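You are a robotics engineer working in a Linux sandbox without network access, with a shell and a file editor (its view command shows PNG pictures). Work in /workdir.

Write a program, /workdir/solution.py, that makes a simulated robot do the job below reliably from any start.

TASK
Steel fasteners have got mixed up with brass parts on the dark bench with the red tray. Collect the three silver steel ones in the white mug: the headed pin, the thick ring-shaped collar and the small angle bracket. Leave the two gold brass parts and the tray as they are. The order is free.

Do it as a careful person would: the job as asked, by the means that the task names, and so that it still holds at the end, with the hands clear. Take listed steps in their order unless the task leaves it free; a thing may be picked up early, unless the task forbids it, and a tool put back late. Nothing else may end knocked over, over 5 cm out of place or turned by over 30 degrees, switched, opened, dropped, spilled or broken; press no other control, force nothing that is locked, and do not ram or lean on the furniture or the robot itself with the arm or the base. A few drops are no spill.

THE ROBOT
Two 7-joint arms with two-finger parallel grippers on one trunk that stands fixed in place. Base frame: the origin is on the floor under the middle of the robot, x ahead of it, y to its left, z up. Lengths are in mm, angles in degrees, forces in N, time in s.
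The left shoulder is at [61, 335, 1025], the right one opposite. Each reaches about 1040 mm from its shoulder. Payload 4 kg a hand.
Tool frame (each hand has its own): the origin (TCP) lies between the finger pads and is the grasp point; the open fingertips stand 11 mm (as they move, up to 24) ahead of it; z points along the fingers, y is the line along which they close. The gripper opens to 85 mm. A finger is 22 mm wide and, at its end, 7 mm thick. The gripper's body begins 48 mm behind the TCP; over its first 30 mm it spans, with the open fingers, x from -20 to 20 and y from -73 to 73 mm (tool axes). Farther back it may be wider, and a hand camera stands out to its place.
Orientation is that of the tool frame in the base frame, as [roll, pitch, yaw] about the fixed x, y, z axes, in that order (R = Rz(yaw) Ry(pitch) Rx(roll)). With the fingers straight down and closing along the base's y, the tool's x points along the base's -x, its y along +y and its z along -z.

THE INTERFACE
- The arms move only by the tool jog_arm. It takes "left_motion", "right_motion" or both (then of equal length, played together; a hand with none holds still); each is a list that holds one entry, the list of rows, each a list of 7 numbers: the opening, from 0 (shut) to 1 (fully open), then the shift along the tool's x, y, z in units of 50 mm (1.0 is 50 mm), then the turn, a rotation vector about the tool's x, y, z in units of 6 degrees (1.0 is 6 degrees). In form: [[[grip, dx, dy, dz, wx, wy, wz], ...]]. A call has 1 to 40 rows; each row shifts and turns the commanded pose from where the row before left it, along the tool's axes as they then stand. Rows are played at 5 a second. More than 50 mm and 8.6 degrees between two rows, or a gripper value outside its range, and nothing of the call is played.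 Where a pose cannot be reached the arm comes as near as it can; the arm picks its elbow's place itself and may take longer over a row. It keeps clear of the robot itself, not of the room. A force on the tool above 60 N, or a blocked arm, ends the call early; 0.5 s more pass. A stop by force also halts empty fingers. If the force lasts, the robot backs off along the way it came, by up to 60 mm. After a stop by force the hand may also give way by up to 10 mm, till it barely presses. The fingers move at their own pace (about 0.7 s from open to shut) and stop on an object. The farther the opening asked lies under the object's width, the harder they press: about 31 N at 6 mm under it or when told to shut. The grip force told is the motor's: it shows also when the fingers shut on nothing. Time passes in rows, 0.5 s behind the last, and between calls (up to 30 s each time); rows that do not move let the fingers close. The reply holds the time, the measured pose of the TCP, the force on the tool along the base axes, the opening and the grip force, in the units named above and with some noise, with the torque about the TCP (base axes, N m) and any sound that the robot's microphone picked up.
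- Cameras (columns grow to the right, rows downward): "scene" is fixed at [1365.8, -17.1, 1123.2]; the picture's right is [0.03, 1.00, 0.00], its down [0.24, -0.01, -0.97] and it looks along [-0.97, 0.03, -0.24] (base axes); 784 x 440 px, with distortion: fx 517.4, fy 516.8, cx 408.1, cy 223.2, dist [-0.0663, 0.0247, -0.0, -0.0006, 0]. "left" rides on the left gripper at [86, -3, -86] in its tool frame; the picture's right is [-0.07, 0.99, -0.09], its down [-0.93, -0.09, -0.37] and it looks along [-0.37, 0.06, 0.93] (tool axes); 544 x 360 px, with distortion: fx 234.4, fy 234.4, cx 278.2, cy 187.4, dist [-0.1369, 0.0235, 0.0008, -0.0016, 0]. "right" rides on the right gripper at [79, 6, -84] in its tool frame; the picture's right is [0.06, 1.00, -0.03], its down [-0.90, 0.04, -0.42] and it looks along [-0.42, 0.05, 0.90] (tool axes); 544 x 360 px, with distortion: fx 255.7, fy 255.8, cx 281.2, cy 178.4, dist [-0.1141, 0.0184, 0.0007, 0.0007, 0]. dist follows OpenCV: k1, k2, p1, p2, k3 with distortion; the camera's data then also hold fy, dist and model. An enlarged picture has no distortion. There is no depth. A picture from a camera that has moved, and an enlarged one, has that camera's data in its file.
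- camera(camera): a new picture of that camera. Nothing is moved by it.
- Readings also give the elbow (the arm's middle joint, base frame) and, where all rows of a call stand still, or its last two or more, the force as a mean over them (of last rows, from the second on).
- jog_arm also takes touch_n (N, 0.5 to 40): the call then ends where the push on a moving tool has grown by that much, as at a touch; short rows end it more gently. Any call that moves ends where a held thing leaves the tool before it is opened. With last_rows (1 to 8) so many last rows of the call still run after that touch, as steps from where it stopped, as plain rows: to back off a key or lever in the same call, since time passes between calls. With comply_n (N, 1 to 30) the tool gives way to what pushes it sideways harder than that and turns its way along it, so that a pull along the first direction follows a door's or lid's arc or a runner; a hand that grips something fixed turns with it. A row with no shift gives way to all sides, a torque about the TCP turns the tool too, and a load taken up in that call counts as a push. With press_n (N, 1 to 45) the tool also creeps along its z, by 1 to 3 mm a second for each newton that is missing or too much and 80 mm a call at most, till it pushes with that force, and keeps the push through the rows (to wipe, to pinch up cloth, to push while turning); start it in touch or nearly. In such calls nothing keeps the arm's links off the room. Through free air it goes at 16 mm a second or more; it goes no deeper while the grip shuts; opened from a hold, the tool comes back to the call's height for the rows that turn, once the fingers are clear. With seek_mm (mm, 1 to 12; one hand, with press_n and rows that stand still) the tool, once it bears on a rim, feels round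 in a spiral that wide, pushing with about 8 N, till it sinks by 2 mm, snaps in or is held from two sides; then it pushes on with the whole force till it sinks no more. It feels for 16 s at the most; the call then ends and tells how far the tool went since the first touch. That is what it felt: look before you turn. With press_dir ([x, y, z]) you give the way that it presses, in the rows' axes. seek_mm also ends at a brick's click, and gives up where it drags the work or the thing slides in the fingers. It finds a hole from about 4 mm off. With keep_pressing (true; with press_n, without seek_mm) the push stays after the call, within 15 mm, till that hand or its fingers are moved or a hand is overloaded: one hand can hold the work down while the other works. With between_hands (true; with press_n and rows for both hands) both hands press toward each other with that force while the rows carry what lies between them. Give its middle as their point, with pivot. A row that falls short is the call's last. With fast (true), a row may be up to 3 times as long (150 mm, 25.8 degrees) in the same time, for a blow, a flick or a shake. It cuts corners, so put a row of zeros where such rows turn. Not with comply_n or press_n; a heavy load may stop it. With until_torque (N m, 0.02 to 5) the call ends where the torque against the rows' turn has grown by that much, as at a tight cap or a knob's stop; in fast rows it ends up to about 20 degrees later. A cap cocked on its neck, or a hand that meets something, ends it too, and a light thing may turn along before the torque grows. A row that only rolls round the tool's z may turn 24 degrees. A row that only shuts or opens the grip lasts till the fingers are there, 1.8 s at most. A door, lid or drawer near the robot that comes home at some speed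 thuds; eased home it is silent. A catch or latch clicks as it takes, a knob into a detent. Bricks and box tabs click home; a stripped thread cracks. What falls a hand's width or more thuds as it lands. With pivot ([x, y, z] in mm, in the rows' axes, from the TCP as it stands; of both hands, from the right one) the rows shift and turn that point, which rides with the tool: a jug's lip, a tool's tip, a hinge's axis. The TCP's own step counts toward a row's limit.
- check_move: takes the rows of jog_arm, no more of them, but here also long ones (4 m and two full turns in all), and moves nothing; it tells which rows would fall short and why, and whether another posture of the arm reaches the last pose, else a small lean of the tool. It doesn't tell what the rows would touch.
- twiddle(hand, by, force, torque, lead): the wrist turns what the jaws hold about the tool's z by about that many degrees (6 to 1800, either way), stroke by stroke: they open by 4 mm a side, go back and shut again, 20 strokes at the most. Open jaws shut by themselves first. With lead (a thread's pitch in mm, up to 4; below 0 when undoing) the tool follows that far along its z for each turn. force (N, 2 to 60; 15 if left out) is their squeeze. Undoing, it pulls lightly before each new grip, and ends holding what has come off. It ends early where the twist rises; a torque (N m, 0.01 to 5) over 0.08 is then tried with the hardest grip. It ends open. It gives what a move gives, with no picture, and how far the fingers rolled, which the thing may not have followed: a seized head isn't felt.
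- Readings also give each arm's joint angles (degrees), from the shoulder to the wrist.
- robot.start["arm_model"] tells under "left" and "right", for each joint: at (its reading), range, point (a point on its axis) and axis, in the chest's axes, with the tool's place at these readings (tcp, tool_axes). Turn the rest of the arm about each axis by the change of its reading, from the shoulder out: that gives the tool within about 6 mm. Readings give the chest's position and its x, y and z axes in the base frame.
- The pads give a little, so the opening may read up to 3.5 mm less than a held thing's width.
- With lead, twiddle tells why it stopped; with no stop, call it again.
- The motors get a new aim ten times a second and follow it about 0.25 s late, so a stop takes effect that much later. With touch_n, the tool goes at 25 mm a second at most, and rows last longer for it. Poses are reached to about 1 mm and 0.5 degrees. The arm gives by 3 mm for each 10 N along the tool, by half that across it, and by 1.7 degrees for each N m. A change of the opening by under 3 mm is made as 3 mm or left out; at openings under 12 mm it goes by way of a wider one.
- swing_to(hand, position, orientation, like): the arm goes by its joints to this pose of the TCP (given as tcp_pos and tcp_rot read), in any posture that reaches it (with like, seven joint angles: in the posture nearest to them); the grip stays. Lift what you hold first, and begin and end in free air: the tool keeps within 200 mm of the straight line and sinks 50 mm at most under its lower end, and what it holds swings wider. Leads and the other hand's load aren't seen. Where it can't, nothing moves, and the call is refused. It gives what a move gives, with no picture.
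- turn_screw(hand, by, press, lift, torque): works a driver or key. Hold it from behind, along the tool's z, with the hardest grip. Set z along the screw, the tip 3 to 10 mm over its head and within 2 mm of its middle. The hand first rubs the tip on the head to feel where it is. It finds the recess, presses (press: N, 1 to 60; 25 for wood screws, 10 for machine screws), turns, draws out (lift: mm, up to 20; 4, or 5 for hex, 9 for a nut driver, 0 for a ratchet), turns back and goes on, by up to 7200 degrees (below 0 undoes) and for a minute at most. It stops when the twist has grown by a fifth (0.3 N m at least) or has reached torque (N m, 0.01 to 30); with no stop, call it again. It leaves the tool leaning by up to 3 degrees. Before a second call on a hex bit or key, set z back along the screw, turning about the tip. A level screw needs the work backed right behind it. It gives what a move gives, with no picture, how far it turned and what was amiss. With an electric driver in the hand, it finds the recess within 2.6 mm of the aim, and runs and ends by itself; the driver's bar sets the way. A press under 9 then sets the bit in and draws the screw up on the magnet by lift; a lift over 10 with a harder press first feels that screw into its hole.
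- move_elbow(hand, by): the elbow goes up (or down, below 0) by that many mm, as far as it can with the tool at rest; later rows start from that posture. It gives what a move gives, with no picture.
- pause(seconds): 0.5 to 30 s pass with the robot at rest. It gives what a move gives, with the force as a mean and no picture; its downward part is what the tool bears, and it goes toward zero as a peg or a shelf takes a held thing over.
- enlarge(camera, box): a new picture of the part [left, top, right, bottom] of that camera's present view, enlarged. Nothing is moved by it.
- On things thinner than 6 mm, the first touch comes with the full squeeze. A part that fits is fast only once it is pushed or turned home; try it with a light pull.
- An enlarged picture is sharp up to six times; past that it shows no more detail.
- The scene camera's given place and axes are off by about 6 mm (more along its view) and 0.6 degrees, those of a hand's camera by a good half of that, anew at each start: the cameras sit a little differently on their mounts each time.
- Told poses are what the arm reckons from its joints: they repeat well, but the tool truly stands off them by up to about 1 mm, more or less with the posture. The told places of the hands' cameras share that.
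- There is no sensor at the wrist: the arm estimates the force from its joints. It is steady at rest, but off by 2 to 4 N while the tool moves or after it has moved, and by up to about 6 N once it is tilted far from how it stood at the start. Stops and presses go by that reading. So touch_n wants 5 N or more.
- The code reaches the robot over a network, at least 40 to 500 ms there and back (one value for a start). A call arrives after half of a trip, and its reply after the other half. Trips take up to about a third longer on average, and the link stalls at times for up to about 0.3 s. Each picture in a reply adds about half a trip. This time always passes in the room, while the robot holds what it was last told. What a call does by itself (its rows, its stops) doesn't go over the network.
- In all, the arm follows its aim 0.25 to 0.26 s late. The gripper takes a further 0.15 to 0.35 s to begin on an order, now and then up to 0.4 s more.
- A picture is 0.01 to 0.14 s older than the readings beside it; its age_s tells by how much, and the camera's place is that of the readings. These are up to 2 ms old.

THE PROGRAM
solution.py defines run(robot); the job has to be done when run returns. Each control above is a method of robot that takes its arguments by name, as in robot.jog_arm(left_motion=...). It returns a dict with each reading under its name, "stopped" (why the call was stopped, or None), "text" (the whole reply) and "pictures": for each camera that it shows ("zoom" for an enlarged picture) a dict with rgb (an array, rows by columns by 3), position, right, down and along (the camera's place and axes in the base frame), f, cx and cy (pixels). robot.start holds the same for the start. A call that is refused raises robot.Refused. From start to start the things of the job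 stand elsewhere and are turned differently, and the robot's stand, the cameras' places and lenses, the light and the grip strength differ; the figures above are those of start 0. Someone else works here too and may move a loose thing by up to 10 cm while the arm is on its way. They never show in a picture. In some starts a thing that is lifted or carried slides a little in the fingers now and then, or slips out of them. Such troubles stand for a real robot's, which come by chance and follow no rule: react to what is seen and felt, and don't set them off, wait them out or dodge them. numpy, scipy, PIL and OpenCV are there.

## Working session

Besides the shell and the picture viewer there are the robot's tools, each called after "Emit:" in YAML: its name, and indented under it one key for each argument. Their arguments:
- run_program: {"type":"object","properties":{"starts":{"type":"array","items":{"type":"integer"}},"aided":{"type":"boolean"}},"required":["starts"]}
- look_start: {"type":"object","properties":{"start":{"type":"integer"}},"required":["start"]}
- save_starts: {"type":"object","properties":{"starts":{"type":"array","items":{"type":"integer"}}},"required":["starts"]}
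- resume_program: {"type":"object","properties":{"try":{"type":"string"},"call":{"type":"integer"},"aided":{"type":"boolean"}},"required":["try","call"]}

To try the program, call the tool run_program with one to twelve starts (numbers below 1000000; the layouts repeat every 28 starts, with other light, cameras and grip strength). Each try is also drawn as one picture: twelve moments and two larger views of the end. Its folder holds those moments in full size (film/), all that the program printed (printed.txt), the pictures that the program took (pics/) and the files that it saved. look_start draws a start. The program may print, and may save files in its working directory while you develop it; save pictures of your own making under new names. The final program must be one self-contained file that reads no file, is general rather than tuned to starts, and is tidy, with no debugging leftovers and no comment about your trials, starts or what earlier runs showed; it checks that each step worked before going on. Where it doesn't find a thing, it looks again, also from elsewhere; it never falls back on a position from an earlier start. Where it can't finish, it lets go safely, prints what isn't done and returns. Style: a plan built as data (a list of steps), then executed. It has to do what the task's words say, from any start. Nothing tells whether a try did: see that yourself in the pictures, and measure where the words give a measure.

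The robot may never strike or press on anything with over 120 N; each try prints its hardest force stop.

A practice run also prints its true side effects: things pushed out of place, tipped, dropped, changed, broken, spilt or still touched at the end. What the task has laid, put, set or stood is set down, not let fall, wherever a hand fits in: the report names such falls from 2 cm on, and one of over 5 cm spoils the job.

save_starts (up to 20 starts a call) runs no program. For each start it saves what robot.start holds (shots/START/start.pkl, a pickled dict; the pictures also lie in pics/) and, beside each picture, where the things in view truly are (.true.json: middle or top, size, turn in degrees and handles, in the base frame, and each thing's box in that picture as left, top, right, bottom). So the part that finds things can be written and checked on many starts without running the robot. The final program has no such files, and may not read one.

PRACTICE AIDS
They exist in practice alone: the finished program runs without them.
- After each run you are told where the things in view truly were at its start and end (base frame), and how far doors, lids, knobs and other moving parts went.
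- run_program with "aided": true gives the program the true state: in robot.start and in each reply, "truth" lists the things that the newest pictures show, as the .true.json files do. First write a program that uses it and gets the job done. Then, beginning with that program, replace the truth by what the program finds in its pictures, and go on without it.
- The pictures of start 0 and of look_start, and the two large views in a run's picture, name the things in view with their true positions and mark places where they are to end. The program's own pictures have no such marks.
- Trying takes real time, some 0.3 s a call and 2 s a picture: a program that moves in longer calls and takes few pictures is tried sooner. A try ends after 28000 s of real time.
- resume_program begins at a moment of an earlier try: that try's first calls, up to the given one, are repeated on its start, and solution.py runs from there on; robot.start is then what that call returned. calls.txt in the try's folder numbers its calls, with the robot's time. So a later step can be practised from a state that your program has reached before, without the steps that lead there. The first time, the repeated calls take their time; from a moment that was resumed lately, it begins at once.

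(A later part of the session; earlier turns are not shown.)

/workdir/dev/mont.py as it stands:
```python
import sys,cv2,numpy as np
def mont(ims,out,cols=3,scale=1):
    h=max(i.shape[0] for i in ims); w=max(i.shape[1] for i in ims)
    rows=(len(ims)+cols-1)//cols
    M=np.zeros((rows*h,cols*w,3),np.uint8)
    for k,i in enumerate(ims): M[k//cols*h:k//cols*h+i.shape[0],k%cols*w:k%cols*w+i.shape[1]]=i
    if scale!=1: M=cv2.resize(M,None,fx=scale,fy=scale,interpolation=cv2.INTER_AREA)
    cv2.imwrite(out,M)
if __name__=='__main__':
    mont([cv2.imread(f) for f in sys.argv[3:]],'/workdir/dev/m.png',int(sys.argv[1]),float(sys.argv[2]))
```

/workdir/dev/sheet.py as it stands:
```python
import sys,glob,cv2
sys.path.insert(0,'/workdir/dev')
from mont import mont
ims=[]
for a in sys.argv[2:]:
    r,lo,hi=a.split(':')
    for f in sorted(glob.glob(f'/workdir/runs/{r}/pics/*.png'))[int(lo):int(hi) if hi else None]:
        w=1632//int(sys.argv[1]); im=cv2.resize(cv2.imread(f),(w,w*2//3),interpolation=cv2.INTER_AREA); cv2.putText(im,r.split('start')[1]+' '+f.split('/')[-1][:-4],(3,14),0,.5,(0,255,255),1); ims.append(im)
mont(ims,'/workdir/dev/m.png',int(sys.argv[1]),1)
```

View /workdir/dev/ends.png

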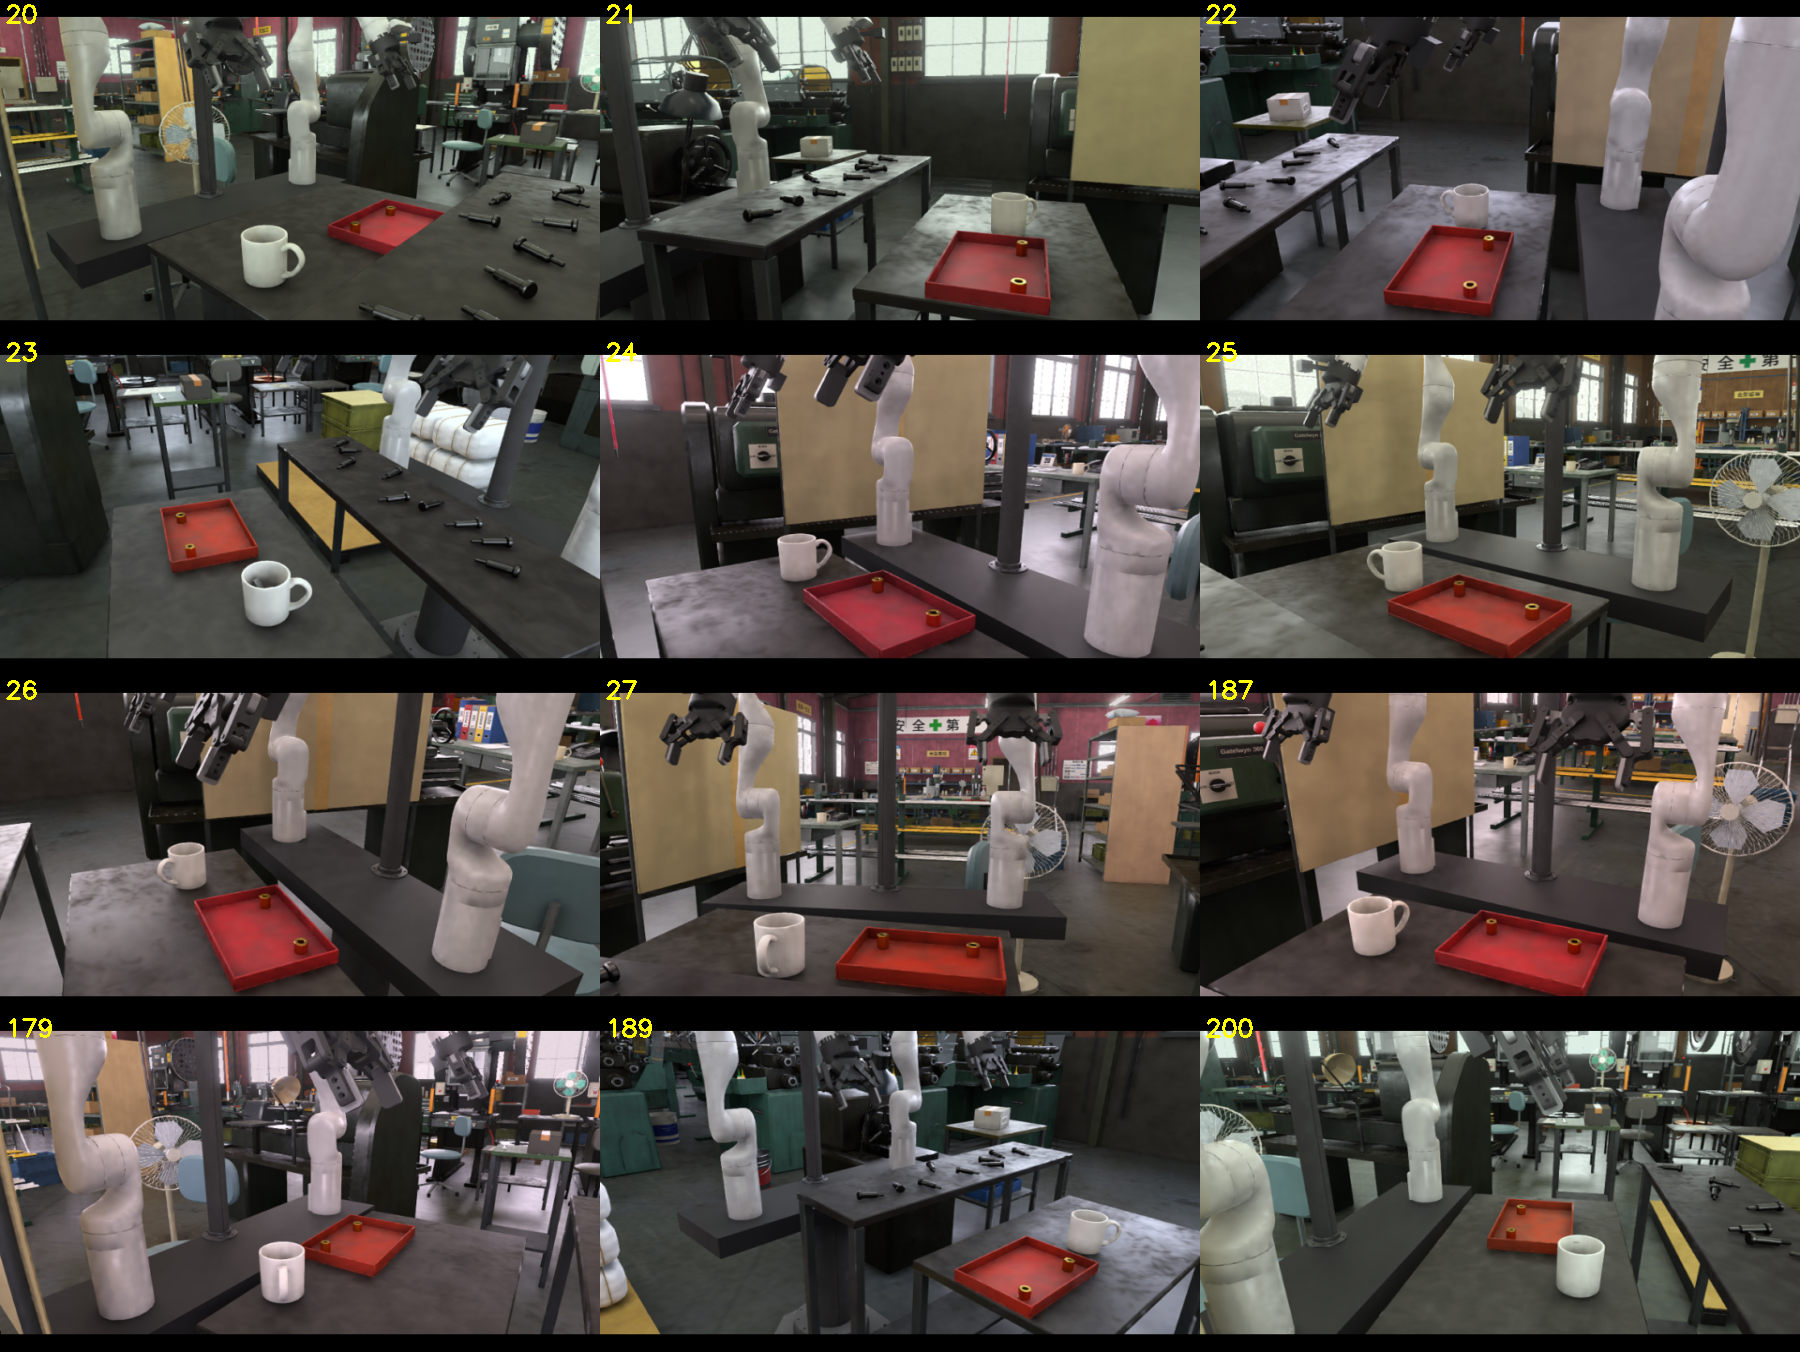

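View /workdir/dev/m.png

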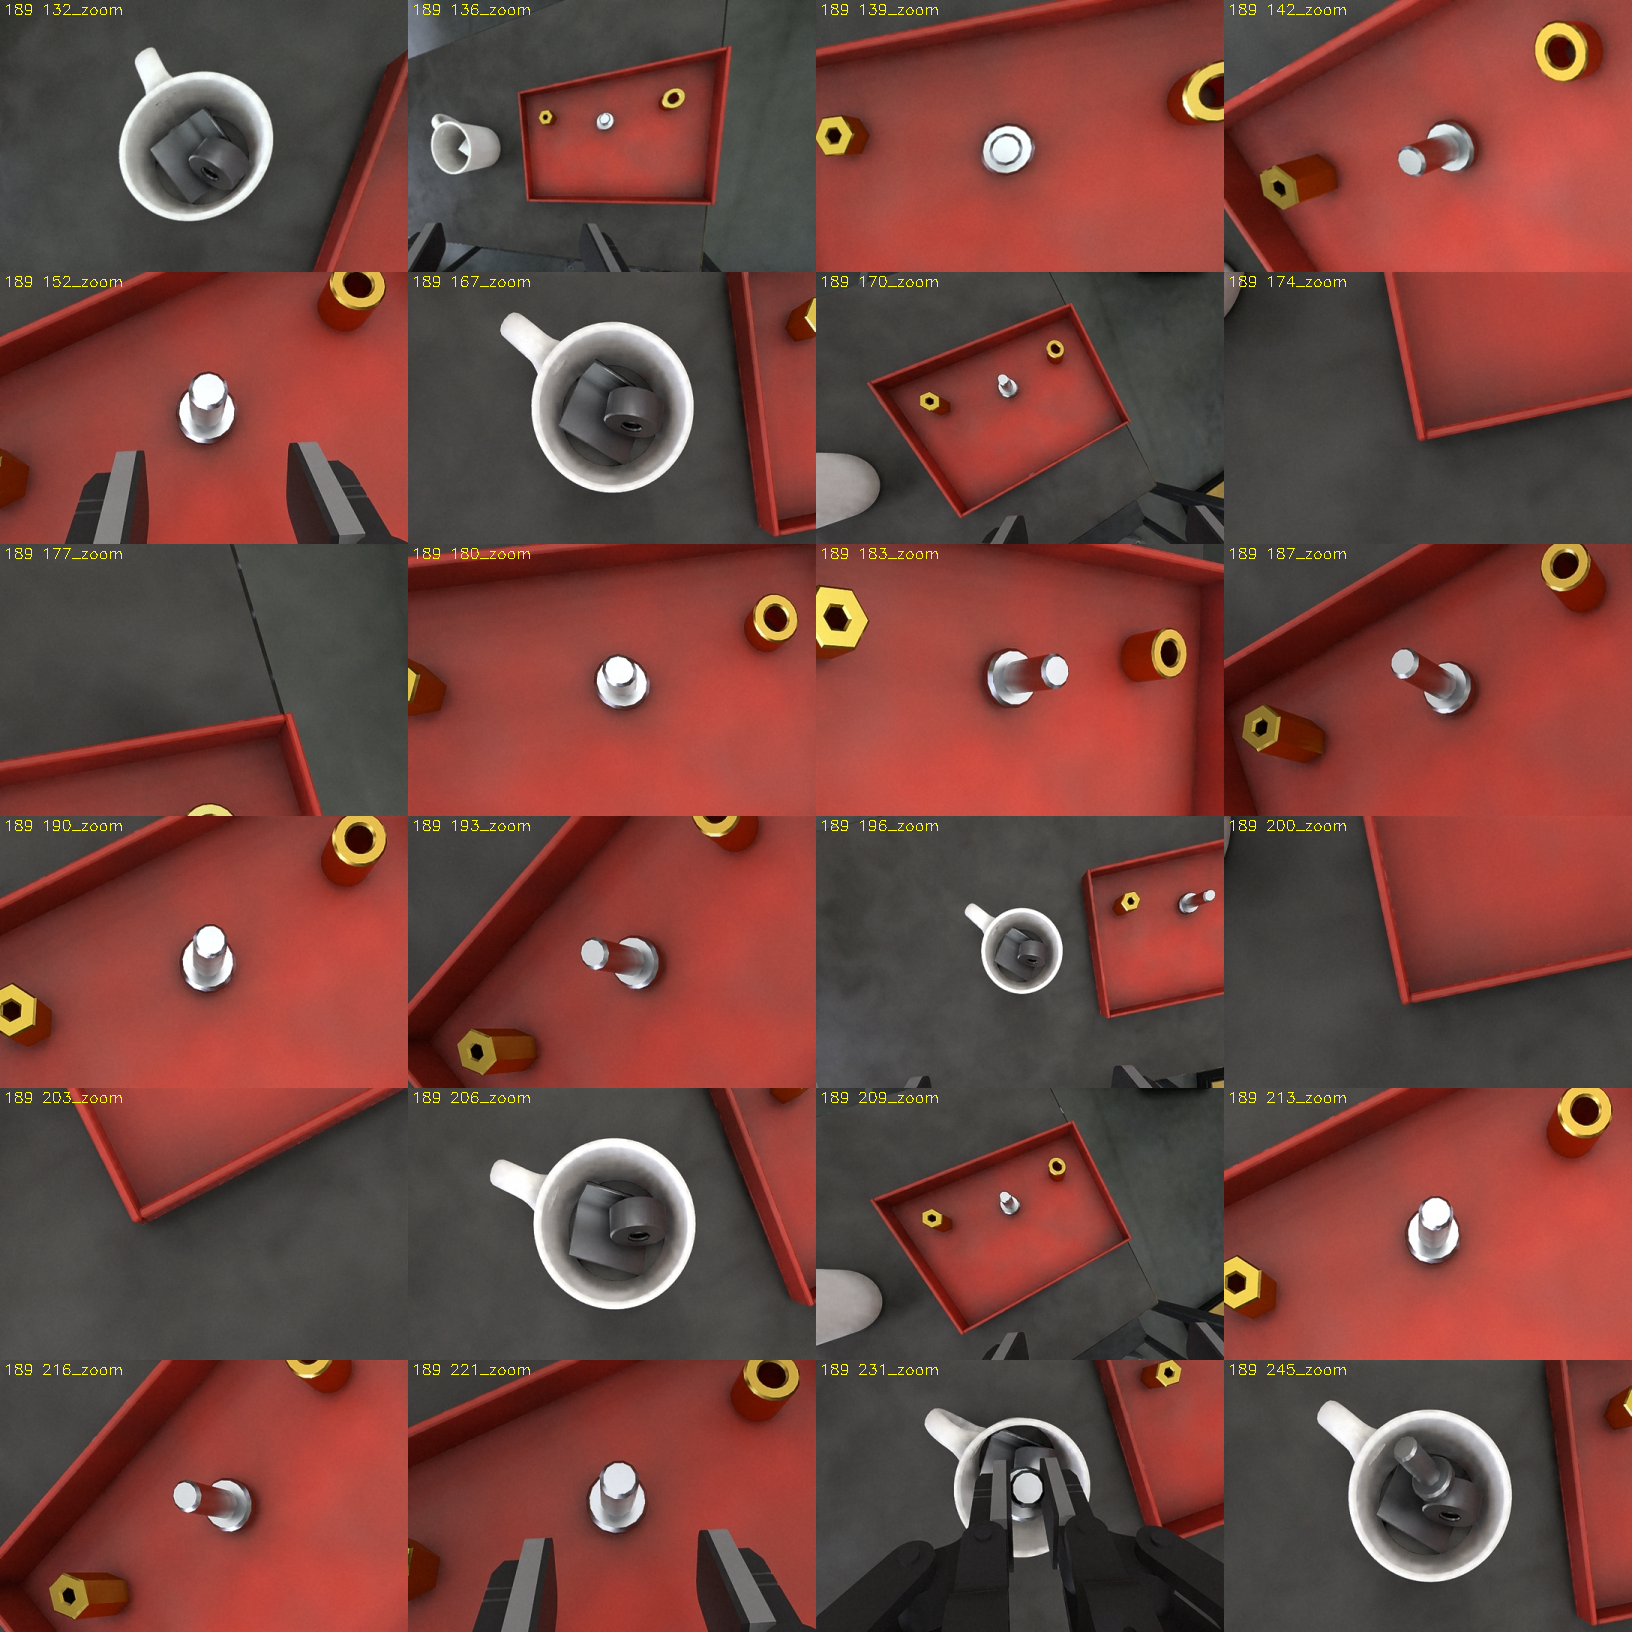

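```bash
cd /workdir && python - <<'E'
import glob,cv2,numpy as np
runs=sorted(glob.glob('runs/031_*'))+sorted(glob.glob('runs/032_*'))+['runs/033_start%d'%n for n in (187,179,189,200)]
ims=[]
for r in runs:
    pick=None
    for f in sorted(glob.glob(r+'/pics/*.png'))[::-1][:12]:
        im=cv2.imread(f); h,w=im.shape[:2]
        c=cv2.cvtColor(im[h//6:5*h//6,w//4:3*w//4],cv2.COLOR_BGR2HSV)
        white=((c[...,1]<70)&(c[...,2]>140))
        red=(c[...,1]>110).mean()
        if white.mean()>.13 and red<.1:
            ys,xs=np.nonzero(white)
            if abs(xs.mean()/white.shape[1]-.5)<.12 and abs(ys.mean()/white.shape[0]-.5)<.15: pick=f;break
    im=cv2.imread(pick or f); h,w=im.shape[:2]
    im=cv2.resize(im[h//10:9*h//10, w//2-2*h//5:w//2+2*h//5],(380,380))
    cv2.putText(im,r.split('start')[1]+' '+(pick or 'none').split('/')[-1][:3],(5,22),0,.7,(0,255,255),2); ims.append(im)
cv2.imwrite('dev/mugs.png',np.vstack([np.hstack(ims[i:i+4]) for i in range(0,12,4)]))
E
md5sum solution.py; grep -nEi "truth|open\(|imread|imwrite|pickle|DEV\b|debug|trial|start [0-9]|TODO" solution.py; grep -nE "^(import|from) |print\(" solution.py; python -m py_compile solution.py && echo compiled; tail -60 solution.py
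```

```text
7799abbee67679684d2a3ac05a6a4fac  solution.py
7:from collections import deque, namedtuple
8:from contextlib import suppress
9:from dataclasses import dataclass, field, replace
10:from functools import lru_cache
11:from itertools import chain, islice, product
13:import cv2
14:import numpy as np
15:from scipy.ndimage import map_coordinates
16:from scipy.optimize import least_squares
17:from scipy.spatial.transform import Rotation
1544:            print(f"{task.title}: {trouble}")
1557:            print("Not done:", task.title)
1560:        print("Not done:", leave.title)
1562:        print(f"Not done: the {name} is not in the mug")
1564:        print("The pin, the collar and the bracket are in the mug.")
compiled
        self.withdraw(arm, LOOKOUTS[0])
        arm.grip(FULL_OPEN)

    def clear_hands(self):
        for arm in self.arms_in_turn():
            self.withdraw(arm, LOOKOUTS[0])


# ---------------------------------------------------------------- the plan

@dataclass
class Task:
    """Steps that are tried again from the first when one of them fails."""
    title: str
    steps: list
    tries: int
    part: str = ""


def make_plan():
    steps = [Job.check_mug, Job.find_part, Job.choose_transfer, Job.reach_for, Job.take, Job.carry,
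             Job.lower, Job.let_go, Job.confirm]
    collect = [Task(f"put the {name} in the mug", steps, 8, name) for name in STEEL]
    return [Task("get the hands ready", [Job.get_ready], 2),
            Task("find the tray and the mug", [Job.look_around, Job.find_tray, Job.find_mug], len(LOOKOUTS)),
            *collect,
            Task("check the bench", [Job.check_bench], 2),
            *collect,
            Task("take the hands away", [Job.clear_hands], 2)]


def carry_out(job, task):
    for _ in range(task.tries):
        try:
            for step in task.steps:
                if not task.part or task.part in job.wanted:
                    step(job, *[task.part] * bool(task.part))
            return True
        except Exception as trouble:
            print(f"{task.title}: {trouble}")
            with suppress(Trouble, job.robot.Refused):
                job.recover()
            if isinstance(trouble, DeadEnd):
                break
    return False


def run(robot):
    job = Job(robot)
    *tasks, leave = make_plan()
    for task in tasks:
        if not carry_out(job, task) and not task.part:
            print("Not done:", task.title)
            break
    if not carry_out(job, leave):
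        print("Not done:", leave.title)
    for name in job.wanted:
        print(f"Not done: the {name} is not in the mug")
    if not job.wanted:
        print("The pin, the collar and the bracket are in the mug.")
```

View /workdir/dev/mugs.png

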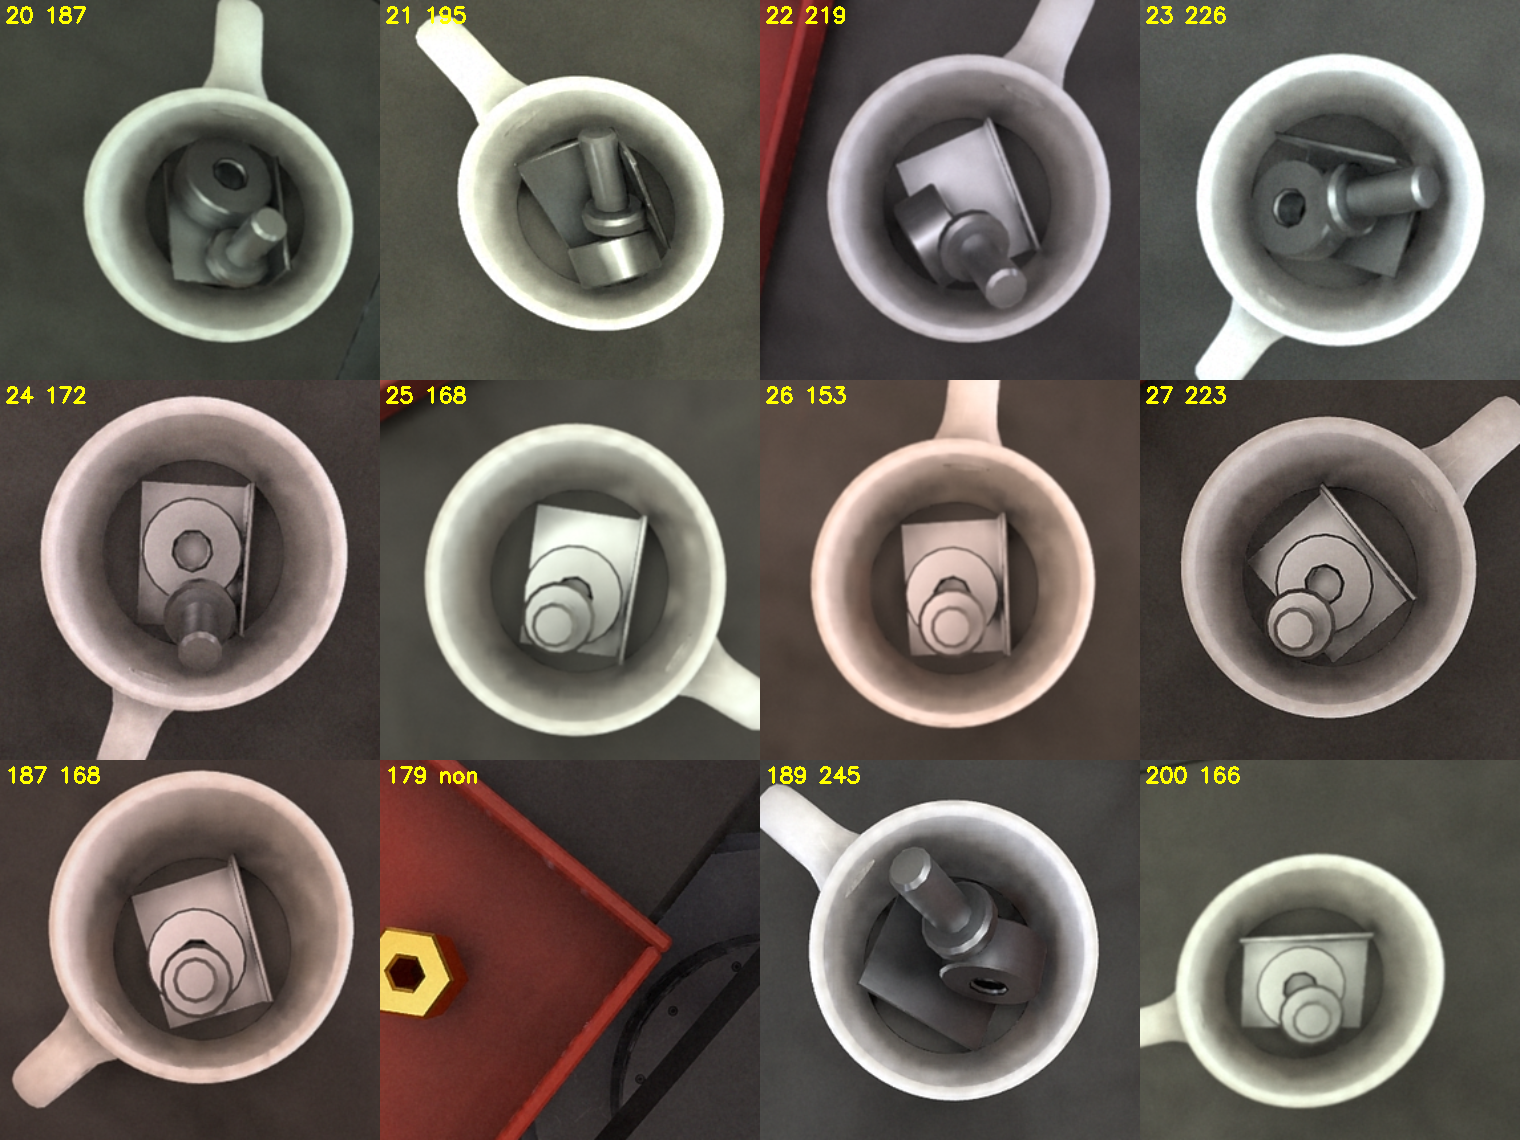

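```bash
cd /workdir && python dev/sheet.py 6 033_start179:-18:-12 033_start179:0:9 033_start187:0:9
```

```text
(no output)
```

View /workdir/dev/m.png

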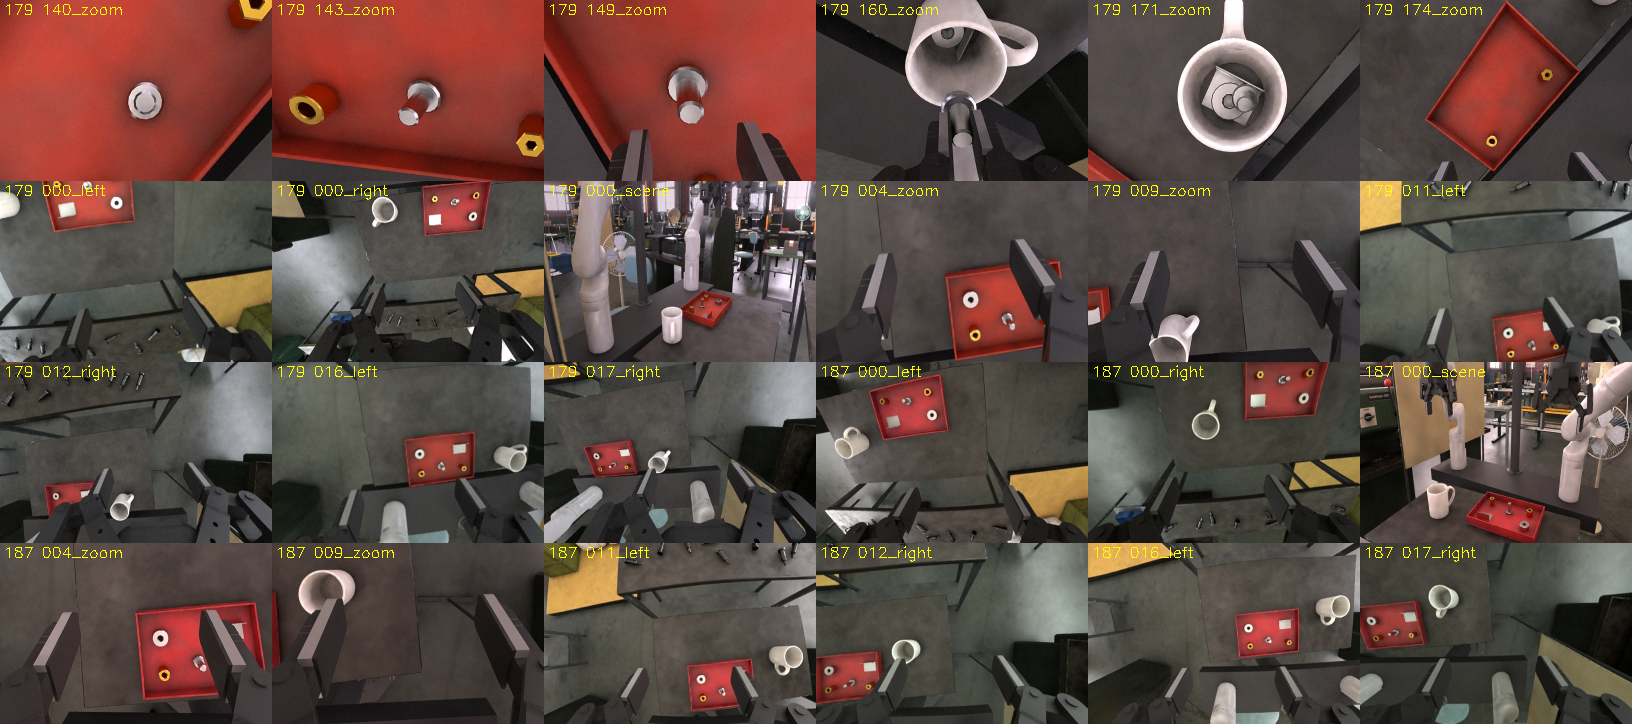

